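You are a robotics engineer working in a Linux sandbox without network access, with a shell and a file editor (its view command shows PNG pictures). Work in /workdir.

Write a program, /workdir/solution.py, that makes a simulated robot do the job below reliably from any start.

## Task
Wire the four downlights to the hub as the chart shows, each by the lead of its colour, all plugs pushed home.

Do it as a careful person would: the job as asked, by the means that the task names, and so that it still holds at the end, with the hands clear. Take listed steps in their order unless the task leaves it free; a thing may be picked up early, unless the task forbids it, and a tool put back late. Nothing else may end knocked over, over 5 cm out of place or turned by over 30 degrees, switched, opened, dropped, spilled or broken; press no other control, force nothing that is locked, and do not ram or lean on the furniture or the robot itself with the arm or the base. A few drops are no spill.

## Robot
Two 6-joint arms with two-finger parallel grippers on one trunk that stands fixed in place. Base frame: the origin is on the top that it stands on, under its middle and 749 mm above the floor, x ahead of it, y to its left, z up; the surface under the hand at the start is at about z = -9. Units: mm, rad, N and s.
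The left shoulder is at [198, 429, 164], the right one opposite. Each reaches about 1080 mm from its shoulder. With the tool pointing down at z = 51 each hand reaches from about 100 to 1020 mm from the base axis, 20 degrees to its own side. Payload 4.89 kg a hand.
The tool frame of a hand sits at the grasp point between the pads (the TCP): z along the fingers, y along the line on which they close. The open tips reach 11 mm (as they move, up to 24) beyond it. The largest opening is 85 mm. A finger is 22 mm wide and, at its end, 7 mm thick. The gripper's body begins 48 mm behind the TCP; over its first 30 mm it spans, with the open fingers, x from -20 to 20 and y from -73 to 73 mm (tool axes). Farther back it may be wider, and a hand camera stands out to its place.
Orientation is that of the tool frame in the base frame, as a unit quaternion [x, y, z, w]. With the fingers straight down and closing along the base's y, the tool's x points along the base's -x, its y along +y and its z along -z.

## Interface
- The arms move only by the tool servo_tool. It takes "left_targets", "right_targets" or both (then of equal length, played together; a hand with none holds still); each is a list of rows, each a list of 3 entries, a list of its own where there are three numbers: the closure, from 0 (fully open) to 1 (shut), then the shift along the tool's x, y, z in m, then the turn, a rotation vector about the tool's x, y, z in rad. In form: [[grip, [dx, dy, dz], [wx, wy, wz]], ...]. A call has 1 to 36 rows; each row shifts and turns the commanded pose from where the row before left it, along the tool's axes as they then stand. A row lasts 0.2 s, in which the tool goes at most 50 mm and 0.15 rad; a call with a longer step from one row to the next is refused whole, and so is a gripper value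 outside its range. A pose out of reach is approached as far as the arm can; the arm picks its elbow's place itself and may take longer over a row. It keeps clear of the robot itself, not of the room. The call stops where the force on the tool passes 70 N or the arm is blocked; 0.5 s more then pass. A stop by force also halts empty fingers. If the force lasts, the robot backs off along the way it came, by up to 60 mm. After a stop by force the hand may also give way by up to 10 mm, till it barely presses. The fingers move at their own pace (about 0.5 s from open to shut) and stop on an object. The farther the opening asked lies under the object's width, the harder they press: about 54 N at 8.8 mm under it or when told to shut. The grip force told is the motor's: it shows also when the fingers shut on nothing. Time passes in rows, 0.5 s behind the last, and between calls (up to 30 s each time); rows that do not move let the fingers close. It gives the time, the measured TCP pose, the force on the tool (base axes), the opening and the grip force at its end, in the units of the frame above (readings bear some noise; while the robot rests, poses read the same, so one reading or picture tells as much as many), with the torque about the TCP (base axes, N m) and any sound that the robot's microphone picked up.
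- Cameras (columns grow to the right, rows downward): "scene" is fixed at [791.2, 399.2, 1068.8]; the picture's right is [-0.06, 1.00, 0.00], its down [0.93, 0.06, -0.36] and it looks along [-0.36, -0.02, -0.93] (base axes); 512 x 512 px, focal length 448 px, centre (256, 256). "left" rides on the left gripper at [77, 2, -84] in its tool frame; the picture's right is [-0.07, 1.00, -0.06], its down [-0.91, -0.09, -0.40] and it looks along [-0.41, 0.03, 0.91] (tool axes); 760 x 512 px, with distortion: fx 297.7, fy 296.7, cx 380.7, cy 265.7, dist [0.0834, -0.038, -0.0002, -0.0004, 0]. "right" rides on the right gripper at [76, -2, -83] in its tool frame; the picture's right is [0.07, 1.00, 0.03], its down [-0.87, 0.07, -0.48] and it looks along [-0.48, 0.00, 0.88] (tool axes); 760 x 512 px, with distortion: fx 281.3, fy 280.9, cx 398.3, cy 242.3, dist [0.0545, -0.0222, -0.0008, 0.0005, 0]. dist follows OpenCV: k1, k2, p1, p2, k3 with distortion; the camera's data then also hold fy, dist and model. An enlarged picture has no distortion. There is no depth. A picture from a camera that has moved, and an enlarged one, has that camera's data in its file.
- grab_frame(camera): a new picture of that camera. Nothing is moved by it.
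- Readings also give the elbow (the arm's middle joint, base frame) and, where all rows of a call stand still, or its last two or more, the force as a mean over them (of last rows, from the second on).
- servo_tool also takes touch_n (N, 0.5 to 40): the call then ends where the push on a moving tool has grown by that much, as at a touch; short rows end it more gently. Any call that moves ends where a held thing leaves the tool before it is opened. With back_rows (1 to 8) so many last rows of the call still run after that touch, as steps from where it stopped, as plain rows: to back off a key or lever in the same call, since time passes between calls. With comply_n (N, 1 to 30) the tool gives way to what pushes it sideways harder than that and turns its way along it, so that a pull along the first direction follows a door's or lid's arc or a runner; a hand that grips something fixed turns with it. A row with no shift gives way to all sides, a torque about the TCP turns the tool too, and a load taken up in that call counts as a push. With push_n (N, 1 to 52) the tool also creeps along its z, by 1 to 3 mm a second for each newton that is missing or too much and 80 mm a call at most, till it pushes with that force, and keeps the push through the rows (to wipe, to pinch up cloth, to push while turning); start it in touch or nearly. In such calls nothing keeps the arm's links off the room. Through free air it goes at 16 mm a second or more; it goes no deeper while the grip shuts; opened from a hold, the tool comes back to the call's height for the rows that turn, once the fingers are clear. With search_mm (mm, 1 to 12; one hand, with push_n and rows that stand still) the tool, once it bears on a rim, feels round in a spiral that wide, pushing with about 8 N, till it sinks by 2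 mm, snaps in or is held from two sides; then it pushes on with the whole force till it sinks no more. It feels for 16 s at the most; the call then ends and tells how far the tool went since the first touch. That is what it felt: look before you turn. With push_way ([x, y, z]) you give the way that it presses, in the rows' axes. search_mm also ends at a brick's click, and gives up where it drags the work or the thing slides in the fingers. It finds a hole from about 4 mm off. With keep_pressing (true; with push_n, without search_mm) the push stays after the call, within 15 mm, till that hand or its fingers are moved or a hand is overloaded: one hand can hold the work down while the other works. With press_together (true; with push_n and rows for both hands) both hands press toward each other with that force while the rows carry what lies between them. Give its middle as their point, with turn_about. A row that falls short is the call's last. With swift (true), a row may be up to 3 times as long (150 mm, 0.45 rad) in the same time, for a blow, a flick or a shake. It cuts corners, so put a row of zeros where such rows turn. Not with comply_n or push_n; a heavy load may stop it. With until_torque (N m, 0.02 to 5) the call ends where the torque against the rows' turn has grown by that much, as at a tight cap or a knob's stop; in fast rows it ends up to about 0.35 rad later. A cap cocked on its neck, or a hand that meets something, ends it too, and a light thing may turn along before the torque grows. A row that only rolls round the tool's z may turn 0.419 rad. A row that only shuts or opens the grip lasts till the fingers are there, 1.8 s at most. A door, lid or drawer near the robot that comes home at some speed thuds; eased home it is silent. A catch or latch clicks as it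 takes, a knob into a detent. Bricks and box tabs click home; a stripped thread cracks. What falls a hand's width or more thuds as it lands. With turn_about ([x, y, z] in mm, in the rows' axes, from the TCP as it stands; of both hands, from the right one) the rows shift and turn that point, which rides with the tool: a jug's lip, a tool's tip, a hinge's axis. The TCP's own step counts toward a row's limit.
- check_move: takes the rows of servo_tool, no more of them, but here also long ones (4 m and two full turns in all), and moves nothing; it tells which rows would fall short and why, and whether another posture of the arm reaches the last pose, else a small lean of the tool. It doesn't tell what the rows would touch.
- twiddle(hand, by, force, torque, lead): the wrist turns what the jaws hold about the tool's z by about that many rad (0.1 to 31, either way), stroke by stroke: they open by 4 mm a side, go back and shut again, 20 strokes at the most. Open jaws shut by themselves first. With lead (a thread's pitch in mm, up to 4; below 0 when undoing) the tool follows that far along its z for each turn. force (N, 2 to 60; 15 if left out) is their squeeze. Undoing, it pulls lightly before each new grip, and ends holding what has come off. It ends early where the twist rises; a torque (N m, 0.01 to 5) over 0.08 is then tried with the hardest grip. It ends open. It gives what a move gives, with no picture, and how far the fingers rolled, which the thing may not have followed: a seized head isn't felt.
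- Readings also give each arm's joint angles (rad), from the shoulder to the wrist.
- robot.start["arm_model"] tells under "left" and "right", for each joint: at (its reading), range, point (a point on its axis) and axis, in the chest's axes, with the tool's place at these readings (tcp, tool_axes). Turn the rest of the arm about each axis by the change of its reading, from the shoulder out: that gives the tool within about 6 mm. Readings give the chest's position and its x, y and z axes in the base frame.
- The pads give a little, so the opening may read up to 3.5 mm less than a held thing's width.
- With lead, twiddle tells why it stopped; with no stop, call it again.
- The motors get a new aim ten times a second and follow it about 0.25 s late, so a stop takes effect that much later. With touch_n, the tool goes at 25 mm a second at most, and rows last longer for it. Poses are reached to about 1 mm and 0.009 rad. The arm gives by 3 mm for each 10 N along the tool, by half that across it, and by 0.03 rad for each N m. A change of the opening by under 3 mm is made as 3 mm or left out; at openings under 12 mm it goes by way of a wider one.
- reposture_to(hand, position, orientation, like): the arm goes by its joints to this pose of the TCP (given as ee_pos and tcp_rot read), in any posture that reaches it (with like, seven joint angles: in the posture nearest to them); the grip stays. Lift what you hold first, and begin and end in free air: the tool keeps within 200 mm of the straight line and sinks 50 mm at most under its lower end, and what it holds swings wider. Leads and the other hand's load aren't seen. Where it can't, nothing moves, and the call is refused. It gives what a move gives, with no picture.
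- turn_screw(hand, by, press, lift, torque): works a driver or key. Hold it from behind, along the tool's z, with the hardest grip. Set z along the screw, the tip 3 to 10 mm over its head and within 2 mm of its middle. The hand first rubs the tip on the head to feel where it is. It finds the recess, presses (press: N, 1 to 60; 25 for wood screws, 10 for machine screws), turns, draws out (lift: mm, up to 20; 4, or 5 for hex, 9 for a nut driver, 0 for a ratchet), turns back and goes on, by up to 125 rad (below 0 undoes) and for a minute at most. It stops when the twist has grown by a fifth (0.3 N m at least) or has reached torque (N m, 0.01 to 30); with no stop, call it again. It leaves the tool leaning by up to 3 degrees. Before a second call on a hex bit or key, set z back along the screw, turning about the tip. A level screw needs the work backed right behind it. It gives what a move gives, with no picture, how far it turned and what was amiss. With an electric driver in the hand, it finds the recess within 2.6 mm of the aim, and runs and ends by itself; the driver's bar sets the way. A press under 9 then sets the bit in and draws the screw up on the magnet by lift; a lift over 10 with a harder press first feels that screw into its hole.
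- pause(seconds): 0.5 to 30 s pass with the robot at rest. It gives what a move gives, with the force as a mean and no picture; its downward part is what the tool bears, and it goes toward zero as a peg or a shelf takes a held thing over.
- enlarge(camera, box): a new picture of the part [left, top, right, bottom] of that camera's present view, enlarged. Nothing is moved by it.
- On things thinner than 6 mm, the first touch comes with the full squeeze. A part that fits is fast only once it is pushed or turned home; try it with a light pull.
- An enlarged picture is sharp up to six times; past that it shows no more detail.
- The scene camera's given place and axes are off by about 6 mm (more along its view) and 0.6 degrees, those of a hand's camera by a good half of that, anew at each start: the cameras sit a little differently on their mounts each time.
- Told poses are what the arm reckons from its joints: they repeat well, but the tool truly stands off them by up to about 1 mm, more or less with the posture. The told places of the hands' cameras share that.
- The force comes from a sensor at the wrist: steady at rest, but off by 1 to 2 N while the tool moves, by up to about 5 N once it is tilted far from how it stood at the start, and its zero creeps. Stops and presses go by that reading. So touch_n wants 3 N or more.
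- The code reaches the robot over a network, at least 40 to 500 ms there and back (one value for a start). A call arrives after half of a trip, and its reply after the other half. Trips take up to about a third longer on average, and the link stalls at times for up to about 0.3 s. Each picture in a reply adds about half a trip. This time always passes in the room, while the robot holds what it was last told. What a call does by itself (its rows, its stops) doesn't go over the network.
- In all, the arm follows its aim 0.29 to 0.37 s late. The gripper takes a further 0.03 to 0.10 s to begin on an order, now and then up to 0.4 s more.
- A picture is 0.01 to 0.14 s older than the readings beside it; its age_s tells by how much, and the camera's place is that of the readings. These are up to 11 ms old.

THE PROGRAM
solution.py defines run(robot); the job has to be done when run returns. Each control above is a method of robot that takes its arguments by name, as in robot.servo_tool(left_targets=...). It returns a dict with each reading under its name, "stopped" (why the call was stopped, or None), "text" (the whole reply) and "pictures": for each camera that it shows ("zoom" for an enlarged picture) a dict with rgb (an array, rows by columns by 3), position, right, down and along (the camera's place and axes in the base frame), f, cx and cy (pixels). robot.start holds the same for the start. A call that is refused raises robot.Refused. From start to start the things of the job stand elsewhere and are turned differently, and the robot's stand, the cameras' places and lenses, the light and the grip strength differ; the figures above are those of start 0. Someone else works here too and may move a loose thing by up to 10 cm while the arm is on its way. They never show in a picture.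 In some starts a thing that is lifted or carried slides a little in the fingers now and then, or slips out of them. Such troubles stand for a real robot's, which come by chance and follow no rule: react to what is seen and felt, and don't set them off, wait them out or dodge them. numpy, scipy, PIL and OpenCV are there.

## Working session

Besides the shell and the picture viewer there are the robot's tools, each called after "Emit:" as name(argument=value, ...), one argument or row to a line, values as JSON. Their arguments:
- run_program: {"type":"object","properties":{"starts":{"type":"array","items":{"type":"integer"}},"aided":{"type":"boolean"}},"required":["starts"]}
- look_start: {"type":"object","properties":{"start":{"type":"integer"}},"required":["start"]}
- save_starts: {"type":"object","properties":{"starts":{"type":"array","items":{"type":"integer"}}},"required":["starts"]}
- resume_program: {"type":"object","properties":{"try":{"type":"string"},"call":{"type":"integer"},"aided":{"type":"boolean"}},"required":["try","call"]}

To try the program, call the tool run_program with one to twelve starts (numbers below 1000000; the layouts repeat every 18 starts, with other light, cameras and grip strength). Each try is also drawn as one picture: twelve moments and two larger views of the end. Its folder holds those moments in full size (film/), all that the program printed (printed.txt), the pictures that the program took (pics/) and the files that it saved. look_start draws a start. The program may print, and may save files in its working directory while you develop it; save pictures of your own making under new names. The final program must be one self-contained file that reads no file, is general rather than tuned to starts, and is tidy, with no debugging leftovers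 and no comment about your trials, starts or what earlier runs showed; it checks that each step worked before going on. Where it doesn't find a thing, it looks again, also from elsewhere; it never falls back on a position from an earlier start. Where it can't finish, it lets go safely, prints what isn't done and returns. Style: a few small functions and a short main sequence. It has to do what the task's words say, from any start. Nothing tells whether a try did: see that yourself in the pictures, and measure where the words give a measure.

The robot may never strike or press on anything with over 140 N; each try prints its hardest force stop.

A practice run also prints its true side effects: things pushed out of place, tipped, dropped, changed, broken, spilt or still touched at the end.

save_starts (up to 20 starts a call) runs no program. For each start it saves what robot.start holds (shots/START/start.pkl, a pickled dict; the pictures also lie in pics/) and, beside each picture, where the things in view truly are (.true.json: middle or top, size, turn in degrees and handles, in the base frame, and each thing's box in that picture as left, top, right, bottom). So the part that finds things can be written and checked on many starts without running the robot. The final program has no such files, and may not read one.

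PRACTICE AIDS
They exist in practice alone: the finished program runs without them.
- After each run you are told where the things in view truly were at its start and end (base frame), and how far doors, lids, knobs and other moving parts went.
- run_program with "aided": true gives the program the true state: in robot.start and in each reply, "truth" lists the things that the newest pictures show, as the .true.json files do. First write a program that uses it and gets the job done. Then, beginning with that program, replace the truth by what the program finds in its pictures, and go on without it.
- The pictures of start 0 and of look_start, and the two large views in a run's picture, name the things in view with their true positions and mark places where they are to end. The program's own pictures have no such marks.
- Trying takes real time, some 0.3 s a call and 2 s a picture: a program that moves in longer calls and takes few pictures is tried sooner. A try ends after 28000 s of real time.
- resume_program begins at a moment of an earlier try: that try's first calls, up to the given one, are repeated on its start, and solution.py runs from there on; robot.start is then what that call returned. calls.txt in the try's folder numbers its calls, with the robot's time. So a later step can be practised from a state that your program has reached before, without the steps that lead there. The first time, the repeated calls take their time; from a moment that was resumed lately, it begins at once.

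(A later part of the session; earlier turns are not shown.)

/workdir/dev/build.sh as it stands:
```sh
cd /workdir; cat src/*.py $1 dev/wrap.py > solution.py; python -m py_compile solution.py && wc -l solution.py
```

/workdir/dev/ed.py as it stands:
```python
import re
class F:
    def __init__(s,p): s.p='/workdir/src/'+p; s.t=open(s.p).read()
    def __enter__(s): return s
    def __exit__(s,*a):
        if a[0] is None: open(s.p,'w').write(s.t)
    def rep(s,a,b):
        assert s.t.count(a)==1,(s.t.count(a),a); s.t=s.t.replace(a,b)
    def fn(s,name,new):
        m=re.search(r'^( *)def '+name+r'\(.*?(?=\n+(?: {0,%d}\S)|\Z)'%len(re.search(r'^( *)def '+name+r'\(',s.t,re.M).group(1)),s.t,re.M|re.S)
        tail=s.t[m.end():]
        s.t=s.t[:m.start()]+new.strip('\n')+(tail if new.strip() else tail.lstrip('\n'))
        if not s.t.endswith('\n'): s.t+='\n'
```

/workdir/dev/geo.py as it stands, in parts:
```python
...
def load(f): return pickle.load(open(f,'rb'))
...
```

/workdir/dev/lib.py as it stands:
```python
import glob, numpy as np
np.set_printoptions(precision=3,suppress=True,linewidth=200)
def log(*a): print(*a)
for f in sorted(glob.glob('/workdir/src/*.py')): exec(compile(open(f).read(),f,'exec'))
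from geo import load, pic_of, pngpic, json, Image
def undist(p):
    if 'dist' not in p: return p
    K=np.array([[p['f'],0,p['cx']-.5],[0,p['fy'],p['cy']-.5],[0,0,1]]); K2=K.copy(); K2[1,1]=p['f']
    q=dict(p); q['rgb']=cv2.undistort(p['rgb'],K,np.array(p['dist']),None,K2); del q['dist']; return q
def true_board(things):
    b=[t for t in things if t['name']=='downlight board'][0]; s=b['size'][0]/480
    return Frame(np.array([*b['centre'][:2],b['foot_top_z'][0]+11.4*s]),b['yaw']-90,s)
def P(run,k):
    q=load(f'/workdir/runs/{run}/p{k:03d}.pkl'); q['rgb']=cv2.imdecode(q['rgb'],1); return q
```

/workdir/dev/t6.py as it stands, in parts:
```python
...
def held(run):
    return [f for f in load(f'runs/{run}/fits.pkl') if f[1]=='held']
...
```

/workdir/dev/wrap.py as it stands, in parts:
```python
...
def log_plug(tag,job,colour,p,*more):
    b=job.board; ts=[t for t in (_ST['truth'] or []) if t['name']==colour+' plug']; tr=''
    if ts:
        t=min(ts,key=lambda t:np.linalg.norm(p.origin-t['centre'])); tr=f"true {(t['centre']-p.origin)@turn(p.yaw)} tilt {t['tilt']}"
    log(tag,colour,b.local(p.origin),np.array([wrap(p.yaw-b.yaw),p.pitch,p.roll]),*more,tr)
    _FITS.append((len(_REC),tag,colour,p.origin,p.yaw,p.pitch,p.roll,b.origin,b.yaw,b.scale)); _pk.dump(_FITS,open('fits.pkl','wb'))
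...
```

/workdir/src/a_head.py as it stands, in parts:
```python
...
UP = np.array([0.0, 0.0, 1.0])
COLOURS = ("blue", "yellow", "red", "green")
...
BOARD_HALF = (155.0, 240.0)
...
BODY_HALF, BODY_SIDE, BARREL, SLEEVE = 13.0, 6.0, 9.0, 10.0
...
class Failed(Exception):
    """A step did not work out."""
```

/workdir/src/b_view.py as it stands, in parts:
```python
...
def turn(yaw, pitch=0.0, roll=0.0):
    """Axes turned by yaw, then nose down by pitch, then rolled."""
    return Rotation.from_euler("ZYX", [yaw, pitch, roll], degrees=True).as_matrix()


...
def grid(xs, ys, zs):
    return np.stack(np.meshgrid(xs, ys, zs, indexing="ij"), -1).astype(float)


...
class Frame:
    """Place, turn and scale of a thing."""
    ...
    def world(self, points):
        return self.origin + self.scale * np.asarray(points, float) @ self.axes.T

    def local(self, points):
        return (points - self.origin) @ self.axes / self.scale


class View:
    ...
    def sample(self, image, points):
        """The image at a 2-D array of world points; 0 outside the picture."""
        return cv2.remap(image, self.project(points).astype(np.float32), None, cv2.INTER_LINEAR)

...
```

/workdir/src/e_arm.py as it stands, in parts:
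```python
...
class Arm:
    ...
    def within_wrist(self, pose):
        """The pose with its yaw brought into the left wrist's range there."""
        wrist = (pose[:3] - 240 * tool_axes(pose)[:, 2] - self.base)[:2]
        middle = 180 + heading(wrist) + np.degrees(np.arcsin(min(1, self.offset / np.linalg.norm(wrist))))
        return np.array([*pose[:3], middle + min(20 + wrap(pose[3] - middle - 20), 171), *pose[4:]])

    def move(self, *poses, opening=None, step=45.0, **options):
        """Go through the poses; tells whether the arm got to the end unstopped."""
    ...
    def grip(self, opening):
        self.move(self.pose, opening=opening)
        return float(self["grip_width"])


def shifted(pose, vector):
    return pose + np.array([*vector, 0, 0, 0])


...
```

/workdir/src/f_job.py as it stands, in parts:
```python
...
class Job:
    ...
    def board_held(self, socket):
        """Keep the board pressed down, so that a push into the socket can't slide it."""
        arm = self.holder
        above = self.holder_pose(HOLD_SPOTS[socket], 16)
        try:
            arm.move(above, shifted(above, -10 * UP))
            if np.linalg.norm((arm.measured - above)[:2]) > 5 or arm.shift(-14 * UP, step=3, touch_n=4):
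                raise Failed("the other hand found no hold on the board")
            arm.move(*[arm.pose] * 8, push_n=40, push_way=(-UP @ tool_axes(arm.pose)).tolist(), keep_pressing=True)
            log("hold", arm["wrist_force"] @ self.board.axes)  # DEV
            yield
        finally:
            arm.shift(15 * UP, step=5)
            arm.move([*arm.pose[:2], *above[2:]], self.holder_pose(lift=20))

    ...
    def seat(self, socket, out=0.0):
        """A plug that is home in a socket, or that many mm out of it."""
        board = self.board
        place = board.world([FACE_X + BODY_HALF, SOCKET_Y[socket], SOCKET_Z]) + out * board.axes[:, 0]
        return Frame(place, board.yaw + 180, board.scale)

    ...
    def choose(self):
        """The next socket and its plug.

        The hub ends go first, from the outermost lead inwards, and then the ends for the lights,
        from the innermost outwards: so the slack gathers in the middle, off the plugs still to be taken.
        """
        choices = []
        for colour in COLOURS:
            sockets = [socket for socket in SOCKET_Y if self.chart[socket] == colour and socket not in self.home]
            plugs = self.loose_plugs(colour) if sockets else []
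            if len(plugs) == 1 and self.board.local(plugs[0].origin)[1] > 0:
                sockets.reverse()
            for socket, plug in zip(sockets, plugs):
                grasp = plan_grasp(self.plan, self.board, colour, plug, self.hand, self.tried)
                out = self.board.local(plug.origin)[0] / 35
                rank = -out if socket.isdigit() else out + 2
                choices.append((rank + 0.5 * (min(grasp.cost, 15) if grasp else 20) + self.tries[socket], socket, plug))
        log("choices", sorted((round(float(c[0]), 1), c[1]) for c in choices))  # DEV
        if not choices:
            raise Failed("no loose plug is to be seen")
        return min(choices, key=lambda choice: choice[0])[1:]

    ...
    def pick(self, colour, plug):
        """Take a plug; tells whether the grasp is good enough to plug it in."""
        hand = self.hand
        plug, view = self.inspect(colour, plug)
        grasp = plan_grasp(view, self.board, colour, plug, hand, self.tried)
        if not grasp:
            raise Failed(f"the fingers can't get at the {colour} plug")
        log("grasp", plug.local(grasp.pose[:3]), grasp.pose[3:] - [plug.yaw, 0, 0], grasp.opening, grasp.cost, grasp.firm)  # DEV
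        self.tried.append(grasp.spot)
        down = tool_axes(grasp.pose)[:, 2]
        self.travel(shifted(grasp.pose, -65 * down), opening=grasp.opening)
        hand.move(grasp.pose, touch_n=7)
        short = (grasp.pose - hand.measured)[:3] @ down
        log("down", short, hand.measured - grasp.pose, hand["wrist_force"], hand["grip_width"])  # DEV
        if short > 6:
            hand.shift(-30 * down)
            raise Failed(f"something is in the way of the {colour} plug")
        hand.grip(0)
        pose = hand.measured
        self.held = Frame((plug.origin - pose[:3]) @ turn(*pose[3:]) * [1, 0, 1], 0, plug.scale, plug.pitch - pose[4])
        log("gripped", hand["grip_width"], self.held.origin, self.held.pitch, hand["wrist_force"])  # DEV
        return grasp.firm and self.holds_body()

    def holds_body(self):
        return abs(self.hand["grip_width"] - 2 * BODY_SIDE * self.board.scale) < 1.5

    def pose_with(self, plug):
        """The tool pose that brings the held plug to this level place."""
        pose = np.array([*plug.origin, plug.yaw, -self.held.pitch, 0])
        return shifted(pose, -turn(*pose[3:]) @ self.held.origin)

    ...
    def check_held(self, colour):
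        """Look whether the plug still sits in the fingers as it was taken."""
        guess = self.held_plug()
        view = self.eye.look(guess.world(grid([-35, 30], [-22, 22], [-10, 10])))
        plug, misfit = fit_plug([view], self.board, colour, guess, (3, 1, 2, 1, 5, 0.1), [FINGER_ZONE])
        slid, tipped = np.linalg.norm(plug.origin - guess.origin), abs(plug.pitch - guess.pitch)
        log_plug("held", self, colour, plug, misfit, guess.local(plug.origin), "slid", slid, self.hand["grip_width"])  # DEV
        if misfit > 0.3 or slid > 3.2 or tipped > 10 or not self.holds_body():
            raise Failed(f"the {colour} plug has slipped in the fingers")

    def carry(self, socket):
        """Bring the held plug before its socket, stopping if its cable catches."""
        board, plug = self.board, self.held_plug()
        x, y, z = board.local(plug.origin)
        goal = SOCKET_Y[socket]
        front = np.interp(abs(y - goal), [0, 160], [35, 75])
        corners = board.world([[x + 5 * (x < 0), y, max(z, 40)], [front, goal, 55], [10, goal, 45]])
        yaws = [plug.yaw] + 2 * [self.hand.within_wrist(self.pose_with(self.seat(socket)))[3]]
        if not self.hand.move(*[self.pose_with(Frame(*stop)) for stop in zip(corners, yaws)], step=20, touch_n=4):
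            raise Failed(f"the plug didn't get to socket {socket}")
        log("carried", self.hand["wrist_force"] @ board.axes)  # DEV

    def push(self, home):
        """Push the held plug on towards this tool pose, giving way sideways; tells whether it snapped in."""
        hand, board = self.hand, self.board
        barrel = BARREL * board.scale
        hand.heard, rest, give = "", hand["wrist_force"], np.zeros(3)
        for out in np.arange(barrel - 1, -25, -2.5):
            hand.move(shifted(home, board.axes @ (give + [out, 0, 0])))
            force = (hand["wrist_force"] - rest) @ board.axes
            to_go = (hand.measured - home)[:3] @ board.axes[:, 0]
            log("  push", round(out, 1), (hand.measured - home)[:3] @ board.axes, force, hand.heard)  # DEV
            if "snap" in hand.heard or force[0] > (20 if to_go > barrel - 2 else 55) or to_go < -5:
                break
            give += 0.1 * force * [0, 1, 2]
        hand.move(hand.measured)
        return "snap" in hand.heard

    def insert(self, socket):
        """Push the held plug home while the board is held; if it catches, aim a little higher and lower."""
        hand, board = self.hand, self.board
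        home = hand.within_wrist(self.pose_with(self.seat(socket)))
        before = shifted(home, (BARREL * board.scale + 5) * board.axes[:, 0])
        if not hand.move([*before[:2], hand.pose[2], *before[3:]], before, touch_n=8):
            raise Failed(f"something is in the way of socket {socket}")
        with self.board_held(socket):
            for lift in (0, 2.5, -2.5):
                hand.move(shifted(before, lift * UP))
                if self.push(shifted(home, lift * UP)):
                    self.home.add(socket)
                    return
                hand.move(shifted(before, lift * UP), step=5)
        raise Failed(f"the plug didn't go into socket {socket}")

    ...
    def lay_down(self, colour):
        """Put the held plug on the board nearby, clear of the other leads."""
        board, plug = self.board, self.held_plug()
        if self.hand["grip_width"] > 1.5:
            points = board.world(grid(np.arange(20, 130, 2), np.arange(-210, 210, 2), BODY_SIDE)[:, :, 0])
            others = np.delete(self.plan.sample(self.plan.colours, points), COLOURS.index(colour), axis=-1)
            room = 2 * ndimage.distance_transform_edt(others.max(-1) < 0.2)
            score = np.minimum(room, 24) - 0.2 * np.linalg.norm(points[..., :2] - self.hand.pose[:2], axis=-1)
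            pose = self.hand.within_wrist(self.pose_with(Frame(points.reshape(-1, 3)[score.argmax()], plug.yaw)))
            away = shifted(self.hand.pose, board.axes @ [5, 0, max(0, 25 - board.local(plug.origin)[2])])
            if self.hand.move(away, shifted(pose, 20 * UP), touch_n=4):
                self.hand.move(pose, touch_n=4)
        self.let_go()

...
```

```bash
cd /workdir && export PYTHONPATH=dev:$PYTHONPATH && python - <<'E'
from lib import *
for run,ks in (('014_start1',range(232,237)),):
    R=load(f'runs/{run}/rec.pkl'); o,yaw,s,e,w=load(f'runs/{run}/cal.pkl'); b=Frame(o,yaw,s)
    for k in ks: r=R[k-1][2]; print(k,b.local(np.array(r['left_ee_pos'])).round(),(r['left_wrist_force']@b.axes).round(1),r['left_grip_width'],bool(r['stopped']))
E
python - <<'E'
from ed import F
with F('f_job.py') as f:
    f.rep('''        The hub ends go first, from the outermost lead inwards, and then the ends for the lights,
        from the innermost outwards: so the slack gathers in the middle, off the plugs still to be taken.
''','''        The hub ends go first, so that the slack gathers in the middle, off the plugs still to be taken.
        Inner leads go before outer ones, so that they don't wind round each other.
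        A plug that has come to the front edge doesn't wait.
''')
    f.rep('''                out = self.board.local(plug.origin)[0] / 35
                rank = -out if socket.isdigit() else out + 2
''','''                out = self.board.local(plug.origin)[0]
                rank = -5 if out > BOARD_HALF[0] - 2 else out / 35 + 5 * socket.isalpha()
''')
    f.rep('rank + 0.5 * (min','rank + 0.3 * (min')
    f.rep('''        hand.grip(0)
        pose = hand.measured
        self.held = Frame((plug.origin - pose[:3]) @ turn(*pose[3:]) * [1, 0, 1], 0, plug.scale, plug.pitch - pose[4])
''','''        diagonal = hand.grip(0) / (2 * BODY_SIDE * plug.scale * np.sqrt(2))
        pose = hand.measured
        self.held = Frame((plug.origin - pose[:3]) @ turn(*pose[3:]) * [1, 0, 1], 0, plug.scale, plug.pitch - pose[4])
        if abs(plug.roll - pose[5]) > 15 and diagonal > 0.8:    # taken by two edges
            self.held.roll = np.sign(plug.roll - pose[5]) * (45 - np.degrees(np.arccos(min(1, diagonal))))
''')
    f.fn('holds_body','''
    def holds_body(self):
        """Whether the fingers stand as far apart as the plug alone is wide."""
        width = 2 * BODY_SIDE * self.held.scale * np.abs(turn(0, 0, self.held.roll)[1]).sum()
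        return abs(self.hand["grip_width"] - width) < 1.5
''')
    f.rep('''        log_plug("held", self, colour, plug, misfit, guess.local(plug.origin), "slid", slid, self.hand["grip_width"])  # DEV
''','''        nose = plug.world(grid(np.arange(BODY_HALF + 1, BODY_HALF + BARREL), 0, 2)[:, :, 0])
        hooked = np.delete(view.sample(view.colours, nose), COLOURS.index(colour), axis=-1).max(-1).sum()
        log_plug("held", self, colour, plug, misfit, guess.local(plug.origin), "slid", slid, "hook", hooked, self.hand["grip_width"])  # DEV
''')
    f.rep('''has slipped in the fingers")
''','''has slipped in the fingers")
        if hooked > 2.5:
            raise Failed(f"a cable hangs on the {colour} plug")
''')
    f.rep('''        front = np.interp(abs(y - goal), [0, 160], [35, 75])
        corners = board.world([[x + 5 * (x < 0), y, max(z, 40)], [front, goal, 55], [10, goal, 45]])
        yaws = [plug.yaw] + 2 * [self.hand.within_wrist(self.pose_with(self.seat(socket)))[3]]
''','''        far = min(1, abs(y - goal) / 160)
        lifted, front = np.array([[x + 5 * (x < 0), y, max(z, 40)], [35 + 45 * far, goal, 55 + 40 * far]])
        corners = board.world([lifted, [*(0.6 * lifted + 0.4 * front)[:2], front[2]], front, [10, goal, 60]])
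        yaw = self.hand.within_wrist(self.pose_with(self.seat(socket)))[3]
        yaws = plug.yaw + (yaw - plug.yaw) * np.array([0, 0.4, 1, 1])
''')
    f.rep('"""Bring the held plug before its socket, stopping if its cable catches."""','"""Bring the held plug over the other leads to its socket, stopping if its cable catches."""')
    f.rep('''giving way sideways; tells whether it snapped in."""''','''giving way sideways; tells how far it stayed off."""''')
    f.rep('''            if "snap" in hand.heard or force[0] > (20 if to_go > barrel - 2 else 55) or to_go < -5:
''','''            too_hard = np.linalg.norm(force) > np.interp(to_go, [4, barrel - 1.5], [52, 18])
            if "snap" in hand.heard or too_hard or to_go < -4:
''')
    f.rep('''        return "snap" in hand.heard
''','''        return to_go
''')
    f.rep('''                if self.push(shifted(home, lift * UP)):
                    self.home.add(socket)
                    return
                hand.move(shifted(before, lift * UP), step=5)
''','''                to_go = self.push(shifted(home, lift * UP))
                if "snap" in hand.heard:
                    self.home.add(socket)
                    return
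                hand.move(shifted(before, lift * UP), step=5)
                if to_go < BARREL - 2:
                    break
''')
    f.rep('if it catches, aim a little higher and lower','if it misses the hole, aim higher and lower')
    f.rep('push_n=40','push_n=48')
    f.rep('np.minimum(room, 24) - 0.2 *','np.minimum(room, 26) - 0.12 *')
    f.rep('shifted(pose, 20 * UP), touch_n=4):','shifted(pose, 20 * UP), touch_n=3):')
    f.rep('np.arange(20, 130, 2), np.arange(-210, 210, 2)','np.arange(20, 120, 2), np.arange(-220, 220, 2)')
E
sh dev/build.sh
```

```text
232 [83. 29. 30.] [ 0.1 -0.3 -0.3] 15.7 False
233 [83. 28. 30.] [ 0.3 -0.5 -0.4] 2.1 False
234 [96. 53. 37.] [-1.5 -2.9 -0.6] 2.1 True
235 [97. 53. 37.] [ 0.4 -0.3 -0.6] 10.1 False
236 [99. 57. 77.] [ 0.2 -0.1 -1.1] 10.1 False
991 solution.py
```

Emit:
run_program(
  starts=[0,1,9,10,5,6,7,11,12,16,14,4],
  aided=true,
)

```text
start 0: the program ran to its end; ended at 612 s after 339 calls; force stops 0; side effects: none; picture: runs/015_start0/film.png
truly, at the start (base frame, mm): blue lead middle [519.0, 339.0, 5.0]; blue plug middle [656.0, 216.0, 9.0], turned -7.0 degrees; blue plug middle [362.0, 432.0, 9.0], turned 166.0 degrees; yellow lead middle [544.0, 409.0, 5.0]; yellow plug middle [681.0, 290.0, 9.0], turned -52.0 degrees; yellow plug middle [418.0, 544.0, 9.0], turned -116.0 degrees; red lead middle [574.0, 416.0, 4.0]; red plug middle [654.0, 268.0, 10.0], turned 103.0 degrees; red plug middle [435.0, 462.0, 9.0], turned 173.0 degrees; green lead middle [472.0, 343.0, 5.0]; green plug middle [604.0, 217.0, 9.0], turned 164.0 degrees; green plug middle [341.0, 471.0, 9.0], turned 9.0 degrees; wiring chart middle [325.0, 11.0, 122.0], turned 138.0 degrees; downlight board middle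 [463.0, 307.0, 22.0], turned 136.0 degrees
truly, at the end (base frame, mm): blue lead middle [536.0, 298.0, 17.0]; blue plug middle [537.0, 203.0, 29.0], turned -45.0 degrees; blue plug middle [489.0, 249.0, 30.0], turned -82.0 degrees; yellow lead middle [566.0, 416.0, -9.0]; yellow plug middle [641.0, 488.0, -129.0], turned -105.0 degrees; yellow plug middle [465.0, 280.0, 30.0], turned -128.0 degrees; red lead middle [419.0, 435.0, 15.0]; red plug middle [436.0, 300.0, 29.0], turned -122.0 degrees; red plug middle [303.0, 428.0, 29.0], turned 138.0 degrees; green lead middle [449.0, 360.0, 15.0]; green plug middle [410.0, 326.0, 30.0], turned -18.0 degrees; green plug middle [361.0, 373.0, 29.0], turned -44.0 degrees; downlight board middle [466.0, 305.0, 22.0], turned 136.0 degrees; wiring chart middle [325.0, 11.0, 122.0], turned 138.0 degrees
Trying again: the yellow plug can't be made out
Trying again: the yellow plug can't be made out
Trying again: the yellow plug can't be made out
Trying again: the plug didn't get to socket A
Trying again: the plug didn't get to socket A
Trying again: the plug didn't get to socket A
Trying again: the yellow plug has gone from its place
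Trying again: the yellow plug has gone from its place
Trying again: the yellow plug has gone from its place
Trying again: the yellow plug has gone from its place
Trying again: the plug didn't get to socket A
Trying again: the yellow plug has gone from its place
Trying again: the yellow plug has gone from its place
Trying again: the yellow plug has gone from its place
Trying again: the yellow plug has gone from its place
Trying again: the yellow plug has gone from its place
Trying again: the yellow plug has gone from its place
Not done: no plug is home in A.

start 1: the program ran to its end; ended at 690 s after 362 calls; force stops 0; side effects: none; picture: runs/015_start1/film.png
truly, at the start (base frame, mm): blue lead middle [544.0, 332.0, 8.0]; blue plug middle [658.0, 211.0, 11.0], turned 51.0 degrees; blue plug middle [413.0, 443.0, 11.0], turned 19.0 degrees; yellow lead middle [544.0, 354.0, 12.0]; yellow plug middle [688.0, 287.0, 11.0], turned -128.0 degrees; yellow plug middle [466.0, 515.0, 11.0], turned 90.0 degrees; red lead middle [559.0, 347.0, 8.0]; red plug middle [697.0, 253.0, 11.0], turned 63.0 degrees; red plug middle [432.0, 483.0, 11.0], turned -32.0 degrees; green lead middle [482.0, 348.0, 8.0]; green plug middle [565.0, 195.0, 11.0], turned -95.0 degrees; green plug middle [315.0, 413.0, 11.0], turned 21.0 degrees; wiring chart middle [272.0, 10.0, 120.0], turned 130.0 degrees; downlight board middle [467.0, 290.0, 26.0], turned 134.0 degrees
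truly, at the end (base frame, mm): blue lead middle [547.0, 282.0, 20.0]; blue plug middle [549.0, 168.0, 34.0], turned 135.0 degrees; blue plug middle [496.0, 222.0, 33.0], turned 92.0 degrees; yellow lead middle [591.0, 371.0, -11.0]; yellow plug middle [653.0, 427.0, -150.0], turned -48.0 degrees; yellow plug middle [467.0, 251.0, 34.0], turned 135.0 degrees; red lead middle [435.0, 411.0, 23.0]; red plug middle [439.0, 280.0, 34.0], turned -21.0 degrees; red plug middle [295.0, 427.0, 34.0], turned -45.0 degrees; green lead middle [469.0, 389.0, 30.0]; green plug middle [410.0, 308.0, 34.0], turned 118.0 degrees; green plug middle [357.0, 363.0, 34.0], turned 139.0 degrees; downlight board middle [472.0, 284.0, 26.0], turned 135.0 degrees
Trying again: the yellow plug has to be taken anew
Trying again: the yellow plug has to be taken anew
Trying again: the yellow plug has to be taken anew
Trying again: the yellow plug has to be taken anew
Trying again: something is in the way of the yellow plug
Trying again: the yellow plug has to be taken anew
Trying again: the yellow plug has to be taken anew
Trying again: the yellow plug has to be taken anew
Trying again: the yellow plug has to be taken anew
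Trying again: something is in the way of the yellow plug
Trying again: the yellow plug has gone from its place
Trying again: the yellow plug has gone from its place
Trying again: the yellow plug has gone from its place
Trying again: the yellow plug has gone from its place
Trying again: the yellow plug has gone from its place
Trying again: the yellow plug has gone from its place
Trying again: the yellow plug has gone from its place
Not done: no plug is home in A.

start 9: the program ran to its end; ended at 457 s after 255 calls; force stops 0; side effects: none; picture: runs/015_start9/film.png
truly, at the start (base frame, mm): blue lead middle [548.0, 365.0, 11.0]; blue plug middle [680.0, 223.0, 13.0], turned -54.0 degrees; blue plug middle [405.0, 496.0, 13.0], turned -34.0 degrees; yellow lead middle [558.0, 433.0, 11.0]; yellow plug middle [665.0, 273.0, 13.0], turned -150.0 degrees; yellow plug middle [429.0, 576.0, 13.0], turned -40.0 degrees; red lead middle [575.0, 430.0, 13.0]; red plug middle [700.0, 298.0, 13.0], turned -5.0 degrees; red plug middle [436.0, 521.0, 13.0], turned -180.0 degrees; green lead middle [479.0, 336.0, 11.0]; green plug middle [600.0, 213.0, 13.0], turned -79.0 degrees; green plug middle [317.0, 437.0, 13.0], turned -42.0 degrees; wiring chart middle [251.0, 64.0, 122.0], turned 149.0 degrees; downlight board middle [472.0, 319.0, 29.0], turned 136.0 degrees
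truly, at the end (base frame, mm): blue lead middle [565.0, 316.0, 22.0]; blue plug middle [554.0, 203.0, 36.0], turned 136.0 degrees; blue plug middle [499.0, 255.0, 36.0], turned 122.0 degrees; yellow lead middle [582.0, 287.0, 28.0]; yellow plug middle [618.0, 141.0, 36.0], turned 138.0 degrees; yellow plug middle [470.0, 283.0, 36.0], turned 99.0 degrees; red lead middle [441.0, 416.0, 35.0]; red plug middle [442.0, 311.0, 36.0], turned -31.0 degrees; red plug middle [294.0, 453.0, 36.0], turned -44.0 degrees; green lead middle [458.0, 441.0, 23.0]; green plug middle [413.0, 339.0, 36.0], turned -149.0 degrees; green plug middle [358.0, 392.0, 36.0], turned 74.0 degrees; downlight board middle [475.0, 316.0, 29.0], turned 136.0 degrees
All eight plugs are home.

start 10: the program ran to its end; ended at 539 s after 295 calls; force stops 0; side effects: dl chart is still touched; picture: runs/015_start10/film.png
truly, at the start (base frame, mm): blue lead middle [616.0, 352.0, 18.0]; blue plug middle [766.0, 238.0, 19.0], turned 137.0 degrees; blue plug middle [512.0, 504.0, 19.0], turned 168.0 degrees; yellow lead middle [643.0, 446.0, 19.0]; yellow plug middle [775.0, 329.0, 19.0], turned 15.0 degrees; yellow plug middle [546.0, 609.0, 19.0], turned -71.0 degrees; red lead middle [667.0, 390.0, 16.0]; red plug middle [794.0, 268.0, 19.0], turned 36.0 degrees; red plug middle [539.0, 513.0, 19.0], turned -9.0 degrees; green lead middle [581.0, 396.0, 16.0]; green plug middle [670.0, 254.0, 19.0], turned -97.0 degrees; green plug middle [476.0, 531.0, 19.0], turned -125.0 degrees; wiring chart middle [296.0, 141.0, 126.0], turned 123.0 degrees; downlight board middle [568.0, 351.0, 34.0], turned 131.0 degrees
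truly, at the end (base frame, mm): blue lead middle [660.0, 337.0, 28.0]; blue plug middle [644.0, 230.0, 42.0], turned 93.0 degrees; blue plug middle [594.0, 285.0, 41.0], turned -48.0 degrees; yellow lead middle [663.0, 308.0, 35.0]; yellow plug middle [702.0, 165.0, 41.0], turned 133.0 degrees; yellow plug middle [568.0, 315.0, 42.0], turned -133.0 degrees; red lead middle [548.0, 442.0, 33.0]; red plug middle [542.0, 345.0, 42.0], turned -38.0 degrees; red plug middle [407.0, 494.0, 41.0], turned -50.0 degrees; green lead middle [567.0, 435.0, 31.0]; green plug middle [515.0, 374.0, 42.0], turned -16.0 degrees; green plug middle [465.0, 429.0, 41.0], turned 133.0 degrees; downlight board middle [574.0, 347.0, 34.0], turned 132.0 degrees
Trying again: the blue plug has to be taken anew
Trying again: the blue plug has to be taken anew
Trying again: the blue plug has to be taken anew
Trying again: the blue plug has to be taken anew
All eight plugs are home.

start 5: the program ran to its end; ended at 520 s after 243 calls; force stops 0; side effects: none; picture: runs/015_start5/film.png
truly, at the start (base frame, mm): blue lead middle [533.0, 271.0, 15.0]; blue plug middle [637.0, 150.0, 18.0], turned 108.0 degrees; blue plug middle [433.0, 386.0, 18.0], turned -164.0 degrees; yellow lead middle [564.0, 335.0, 15.0]; yellow plug middle [680.0, 201.0, 18.0], turned 108.0 degrees; yellow plug middle [461.0, 490.0, 18.0], turned 102.0 degrees; red lead middle [559.0, 310.0, 15.0]; red plug middle [640.0, 182.0, 18.0], turned 112.0 degrees; red plug middle [449.0, 451.0, 18.0], turned 132.0 degrees; green lead middle [498.0, 262.0, 15.0]; green plug middle [572.0, 100.0, 18.0], turned 128.0 degrees; green plug middle [367.0, 379.0, 18.0], turned 131.0 degrees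; wiring chart middle [298.0, 2.0, 123.0], turned 132.0 degrees; downlight board middle [472.0, 241.0, 32.0], turned 127.0 degrees
truly, at the end (base frame, mm): blue lead middle [559.0, 231.0, 29.0]; blue plug middle [531.0, 123.0, 39.0], turned 177.0 degrees; blue plug middle [488.0, 180.0, 39.0], turned -52.0 degrees; yellow lead middle [583.0, 199.0, 24.0]; yellow plug middle [582.0, 58.0, 38.0], turned -139.0 degrees; yellow plug middle [465.0, 209.0, 39.0], turned -30.0 degrees; red lead middle [463.0, 353.0, 30.0]; red plug middle [442.0, 239.0, 39.0], turned -53.0 degrees; red plug middle [327.0, 391.0, 39.0], turned -54.0 degrees; green lead middle [483.0, 317.0, 25.0]; green plug middle [420.0, 269.0, 40.0], turned -38.0 degrees; green plug middle [377.0, 325.0, 39.0], turned -53.0 degrees; downlight board middle [474.0, 240.0, 32.0], turned 127.0 degrees
All eight plugs are home.

start 6: the program ran to its end; ended at 524 s after 284 calls; force stops 0; side effects: none; picture: runs/015_start6/film.png
truly, at the start (base frame, mm): blue lead middle [611.0, 402.0, 9.0]; blue plug middle [757.0, 275.0, 12.0], turned -39.0 degrees; blue plug middle [459.0, 523.0, 12.0], turned -33.0 degrees; yellow lead middle [610.0, 469.0, 11.0]; yellow plug middle [775.0, 380.0, 12.0], turned -62.0 degrees; yellow plug middle [482.0, 609.0, 12.0], turned -86.0 degrees; red lead middle [631.0, 439.0, 9.0]; red plug middle [762.0, 308.0, 12.0], turned -92.0 degrees; red plug middle [476.0, 548.0, 12.0], turned -71.0 degrees; green lead middle [575.0, 429.0, 11.0]; green plug middle [668.0, 295.0, 12.0], turned -142.0 degrees; green plug middle [410.0, 484.0, 12.0], turned -146.0 degrees; wiring chart middle [410.0, 55.0, 116.0], turned 137.0 degrees; downlight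 board middle [543.0, 354.0, 27.0], turned 140.0 degrees
truly, at the end (base frame, mm): blue lead middle [631.0, 361.0, 23.0]; blue plug middle [639.0, 246.0, 35.0], turned 142.0 degrees; blue plug middle [580.0, 293.0, 35.0], turned 123.0 degrees; yellow lead middle [676.0, 332.0, 29.0]; yellow plug middle [708.0, 190.0, 35.0], turned 46.0 degrees; yellow plug middle [549.0, 318.0, 35.0], turned -126.0 degrees; red lead middle [509.0, 459.0, 28.0]; red plug middle [518.0, 343.0, 35.0], turned -171.0 degrees; red plug middle [359.0, 471.0, 35.0], turned 99.0 degrees; green lead middle [529.0, 461.0, 20.0]; green plug middle [487.0, 369.0, 34.0], turned -168.0 degrees; green plug middle [427.0, 416.0, 35.0], turned 142.0 degrees; downlight board middle [550.0, 352.0, 27.0], turned 141.0 degrees; wiring chart middle [410.0, 55.0, 116.0], turned 137.0 degrees
Trying again: the blue plug has to be taken anew
All eight plugs are home.

start 7: the program ran to its end; ended at 436 s after 245 calls; force stops 0; side effects: none; picture: runs/015_start7/film.png
truly, at the start (base frame, mm): blue lead middle [537.0, 278.0, 6.0]; blue plug middle [677.0, 159.0, 9.0], turned 96.0 degrees; blue plug middle [412.0, 407.0, 9.0], turned -179.0 degrees; yellow lead middle [552.0, 367.0, 6.0]; yellow plug middle [676.0, 248.0, 9.0], turned 150.0 degrees; yellow plug middle [428.0, 491.0, 9.0], turned 127.0 degrees; red lead middle [541.0, 308.0, 6.0]; red plug middle [684.0, 195.0, 9.0], turned 146.0 degrees; red plug middle [418.0, 442.0, 9.0], turned 152.0 degrees; green lead middle [476.0, 289.0, 6.0]; green plug middle [557.0, 140.0, 9.0], turned 42.0 degrees; green plug middle [327.0, 392.0, 9.0], turned 130.0 degrees; downlight board middle [469.0, 259.0,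 23.0], turned 135.0 degrees; wiring chart middle [242.0, 53.0, 123.0], turned 126.0 degrees
truly, at the end (base frame, mm): blue lead middle [583.0, 254.0, 20.0]; blue plug middle [544.0, 153.0, 30.0], turned -174.0 degrees; blue plug middle [495.0, 203.0, 30.0], turned 87.0 degrees; yellow lead middle [588.0, 232.0, 16.0]; yellow plug middle [603.0, 97.0, 30.0], turned 47.0 degrees; yellow plug middle [468.0, 228.0, 30.0], turned 55.0 degrees; red lead middle [444.0, 374.0, 14.0]; red plug middle [442.0, 254.0, 30.0], turned -123.0 degrees; red plug middle [309.0, 386.0, 30.0], turned 61.0 degrees; green lead middle [467.0, 368.0, 25.0]; green plug middle [416.0, 280.0, 30.0], turned -56.0 degrees; green plug middle [366.0, 329.0, 30.0], turned 137.0 degrees; downlight board middle [472.0, 258.0, 23.0], turned 136.0 degrees
All eight plugs are home.

start 11: the program ran to its end; ended at 470 s after 268 calls; force stops 0; side effects: none; picture: runs/015_start11/film.png
truly, at the start (base frame, mm): blue lead middle [531.0, 395.0, 11.0]; blue plug middle [659.0, 270.0, 14.0], turned 132.0 degrees; blue plug middle [414.0, 530.0, 14.0], turned 95.0 degrees; yellow lead middle [549.0, 469.0, 13.0]; yellow plug middle [675.0, 355.0, 14.0], turned 150.0 degrees; yellow plug middle [439.0, 601.0, 14.0], turned 56.0 degrees; red lead middle [558.0, 443.0, 12.0]; red plug middle [671.0, 323.0, 16.0], turned 126.0 degrees; red plug middle [432.0, 560.0, 14.0], turned 172.0 degrees; green lead middle [490.0, 389.0, 11.0]; green plug middle [623.0, 280.0, 14.0], turned 172.0 degrees; green plug middle [365.0, 512.0, 14.0], turned 161.0 degrees; wiring chart middle [350.0, 57.0, 121.0], turned 137.0 degrees; downlight board middle [484.0, 368.0, 27.0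], turned 136.0 degrees
truly, at the end (base frame, mm): blue lead middle [550.0, 350.0, 22.0]; blue plug middle [564.0, 263.0, 34.0], turned -42.0 degrees; blue plug middle [515.0, 308.0, 34.0], turned -58.0 degrees; yellow lead middle [601.0, 345.0, 21.0]; yellow plug middle [623.0, 210.0, 34.0], turned 74.0 degrees; yellow plug middle [488.0, 332.0, 34.0], turned 50.0 degrees; red lead middle [460.0, 467.0, 24.0]; red plug middle [462.0, 356.0, 34.0], turned 2.0 degrees; red plug middle [329.0, 477.0, 34.0], turned 71.0 degrees; green lead middle [472.0, 403.0, 20.0]; green plug middle [436.0, 380.0, 34.0], turned -25.0 degrees; green plug middle [387.0, 425.0, 34.0], turned -42.0 degrees; downlight board middle [491.0, 361.0, 27.0], turned 138.0 degrees
Trying again: the blue plug has to be taken anew
Trying again: the blue plug has to be taken anew
All eight plugs are home.

start 12: the program ran to its end; ended at 794 s after 384 calls; force stops 2, the hardest at 104 N; side effects: none; picture: runs/015_start12/film.png
truly, at the start (base frame, mm): blue lead middle [605.0, 282.0, 13.0]; blue plug middle [728.0, 153.0, 15.0], turned 24.0 degrees; blue plug middle [475.0, 385.0, 15.0], turned -168.0 degrees; yellow lead middle [614.0, 341.0, 12.0]; yellow plug middle [750.0, 229.0, 15.0], turned 164.0 degrees; yellow plug middle [493.0, 474.0, 15.0], turned -178.0 degrees; red lead middle [610.0, 312.0, 12.0]; red plug middle [744.0, 187.0, 15.0], turned 124.0 degrees; red plug middle [476.0, 434.0, 15.0], turned -166.0 degrees; green lead middle [539.0, 258.0, 12.0]; green plug middle [660.0, 144.0, 15.0], turned 158.0 degrees; green plug middle [407.0, 366.0, 15.0], turned 176.0 degrees; wiring chart middle [280.0, 8.0, 127.0], turned 120.0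 degrees; downlight board middle [533.0, 241.0, 29.0], turned 137.0 degrees
truly, at the end (base frame, mm): blue lead middle [647.0, 237.0, 24.0]; blue plug middle [625.0, 133.0, 35.0], turned -128.0 degrees; blue plug middle [575.0, 177.0, 35.0], turned -42.0 degrees; yellow lead middle [660.0, 217.0, 22.0]; yellow plug middle [686.0, 81.0, 35.0], turned 167.0 degrees; yellow plug middle [547.0, 200.0, 35.0], turned 64.0 degrees; red lead middle [511.0, 341.0, 21.0]; red plug middle [519.0, 224.0, 36.0], turned 115.0 degrees; red plug middle [381.0, 344.0, 35.0], turned 120.0 degrees; green lead middle [530.0, 310.0, 28.0]; green plug middle [492.0, 247.0, 36.0], turned -3.0 degrees; green plug middle [440.0, 292.0, 35.0], turned 139.0 degrees; downlight board middle [549.0, 231.0, 29.0], turned 139.0 degrees
Trying again: the other hand found no hold on the board
Trying again: something is in the way of the yellow plug
Trying again: the yellow plug has to be taken anew
Trying again: something is in the way of the yellow plug
Trying again: the other hand found no hold on the board
Trying again: the board has been moved
Trying again: the yellow plug has to be taken anew
Trying again: the yellow plug has to be taken anew
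All eight plugs are home.

start 16: the program ran to its end; ended at 594 s after 310 calls; force stops 1, the hardest at 94 N; side effects: none; picture: runs/015_start16/film.png
truly, at the start (base frame, mm): blue lead middle [551.0, 348.0, 13.0]; blue plug middle [673.0, 216.0, 16.0], turned -7.0 degrees; blue plug middle [406.0, 450.0, 16.0], turned -139.0 degrees; yellow lead middle [558.0, 425.0, 13.0]; yellow plug middle [695.0, 292.0, 16.0], turned -28.0 degrees; yellow plug middle [435.0, 569.0, 16.0], turned -83.0 degrees; red lead middle [559.0, 380.0, 13.0]; red plug middle [693.0, 242.0, 16.0], turned -60.0 degrees; red plug middle [417.0, 509.0, 16.0], turned -48.0 degrees; green lead middle [535.0, 417.0, 16.0]; green plug middle [575.0, 259.0, 16.0], turned -139.0 degrees; green plug middle [378.0, 475.0, 16.0], turned -175.0 degrees; wiring chart middle [277.0, 49.0, 124.0], turned 123.0 degrees; downlight board middle [471.0, 309.0, 30.0], turned 135.0 degrees
truly, at the end (base frame, mm): blue lead middle [559.0, 306.0, 24.0]; blue plug middle [554.0, 193.0, 37.0], turned -113.0 degrees; blue plug middle [501.0, 243.0, 38.0], turned -45.0 degrees; yellow lead middle [574.0, 277.0, 33.0]; yellow plug middle [615.0, 134.0, 38.0], turned -44.0 degrees; yellow plug middle [474.0, 270.0, 38.0], turned -58.0 degrees; red lead middle [452.0, 402.0, 26.0]; red plug middle [447.0, 296.0, 37.0], turned -127.0 degrees; red plug middle [306.0, 432.0, 38.0], turned 136.0 degrees; green lead middle [473.0, 399.0, 27.0]; green plug middle [419.0, 323.0, 37.0], turned -171.0 degrees; green plug middle [366.0, 373.0, 37.0], turned 39.0 degrees; downlight board middle [478.0, 302.0, 30.0], turned 136.0 degrees
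Trying again: the red plug has to be taken anew
Trying again: the red plug has to be taken anew
Trying again: the red plug has to be taken anew
All eight plugs are home.

start 14: the program ran to its end; ended at 505 s after 276 calls; force stops 0; side effects: none; picture: runs/015_start14/film.png
truly, at the start (base frame, mm): blue lead middle [650.0, 320.0, 13.0]; blue plug middle [724.0, 160.0, 13.0], turned 77.0 degrees; blue plug middle [498.0, 399.0, 13.0], turned 100.0 degrees; yellow lead middle [619.0, 378.0, 12.0]; yellow plug middle [753.0, 244.0, 13.0], turned 64.0 degrees; yellow plug middle [493.0, 515.0, 13.0], turned 112.0 degrees; red lead middle [620.0, 337.0, 10.0]; red plug middle [749.0, 195.0, 13.0], turned -46.0 degrees; red plug middle [482.0, 462.0, 13.0], turned 18.0 degrees; green lead middle [531.0, 280.0, 10.0]; green plug middle [627.0, 149.0, 13.0], turned 55.0 degrees; green plug middle [408.0, 396.0, 13.0], turned 4.0 degrees; wiring chart middle [285.0, 51.0, 116.0], turned 138.0 degrees; downlight board middle [523.0, 262.0, 29.0], turned 134.0 degrees
truly, at the end (base frame, mm): blue lead middle [621.0, 257.0, 21.0]; blue plug middle [601.0, 143.0, 36.0], turned -114.0 degrees; blue plug middle [548.0, 198.0, 35.0], turned 51.0 degrees; yellow lead middle [658.0, 216.0, 24.0]; yellow plug middle [663.0, 78.0, 36.0], turned 28.0 degrees; yellow plug middle [521.0, 228.0, 36.0], turned 44.0 degrees; red lead middle [491.0, 387.0, 22.0]; red plug middle [492.0, 256.0, 36.0], turned -154.0 degrees; red plug middle [349.0, 406.0, 36.0], turned 71.0 degrees; green lead middle [526.0, 343.0, 22.0]; green plug middle [464.0, 285.0, 36.0], turned -34.0 degrees; green plug middle [411.0, 340.0, 36.0], turned 29.0 degrees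; downlight board middle [526.0, 260.0, 29.0], turned 134.0 degrees
Trying again: the green plug has to be taken anew
Trying again: the green plug has to be taken anew
All eight plugs are home.

start 4: the program ran to its end; ended at 479 s after 260 calls; force stops 0; side effects: none; picture: runs/015_start4/film.png
truly, at the start (base frame, mm): blue lead middle [493.0, 326.0, 13.0]; blue plug middle [627.0, 242.0, 15.0], turned 159.0 degrees; blue plug middle [350.0, 385.0, 15.0], turned -163.0 degrees; yellow lead middle [545.0, 394.0, 12.0]; yellow plug middle [683.0, 293.0, 15.0], turned 173.0 degrees; yellow plug middle [415.0, 512.0, 15.0], turned -172.0 degrees; red lead middle [543.0, 359.0, 12.0]; red plug middle [665.0, 246.0, 15.0], turned 121.0 degrees; red plug middle [406.0, 446.0, 15.0], turned -162.0 degrees; green lead middle [479.0, 306.0, 12.0]; green plug middle [619.0, 208.0, 15.0], turned -112.0 degrees; green plug middle [361.0, 433.0, 15.0], turned 158.0 degrees; wiring chart middle [269.0, 56.0, 122.0], turned 139.0 degrees; downlight board middle [475.0, 285.0, 28.0], turned 140.0 degrees
truly, at the end (base frame, mm): blue lead middle [539.0, 289.0, 22.0]; blue plug middle [555.0, 191.0, 34.0], turned -119.0 degrees; blue plug middle [505.0, 232.0, 35.0], turned -57.0 degrees; yellow lead middle [587.0, 274.0, 21.0]; yellow plug middle [616.0, 141.0, 35.0], turned -59.0 degrees; yellow plug middle [477.0, 255.0, 34.0], turned 30.0 degrees; red lead middle [436.0, 390.0, 21.0]; red plug middle [450.0, 277.0, 34.0], turned -155.0 degrees; red plug middle [313.0, 392.0, 34.0], turned 97.0 degrees; green lead middle [462.0, 334.0, 19.0]; green plug middle [423.0, 300.0, 35.0], turned -25.0 degrees; green plug middle [373.0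, 342.0, 34.0], turned -39.0 degrees; downlight board middle [479.0, 284.0, 28.0], turned 141.0 degrees
Trying again: the green plug has slipped in the fingers
All eight plugs are home.
```

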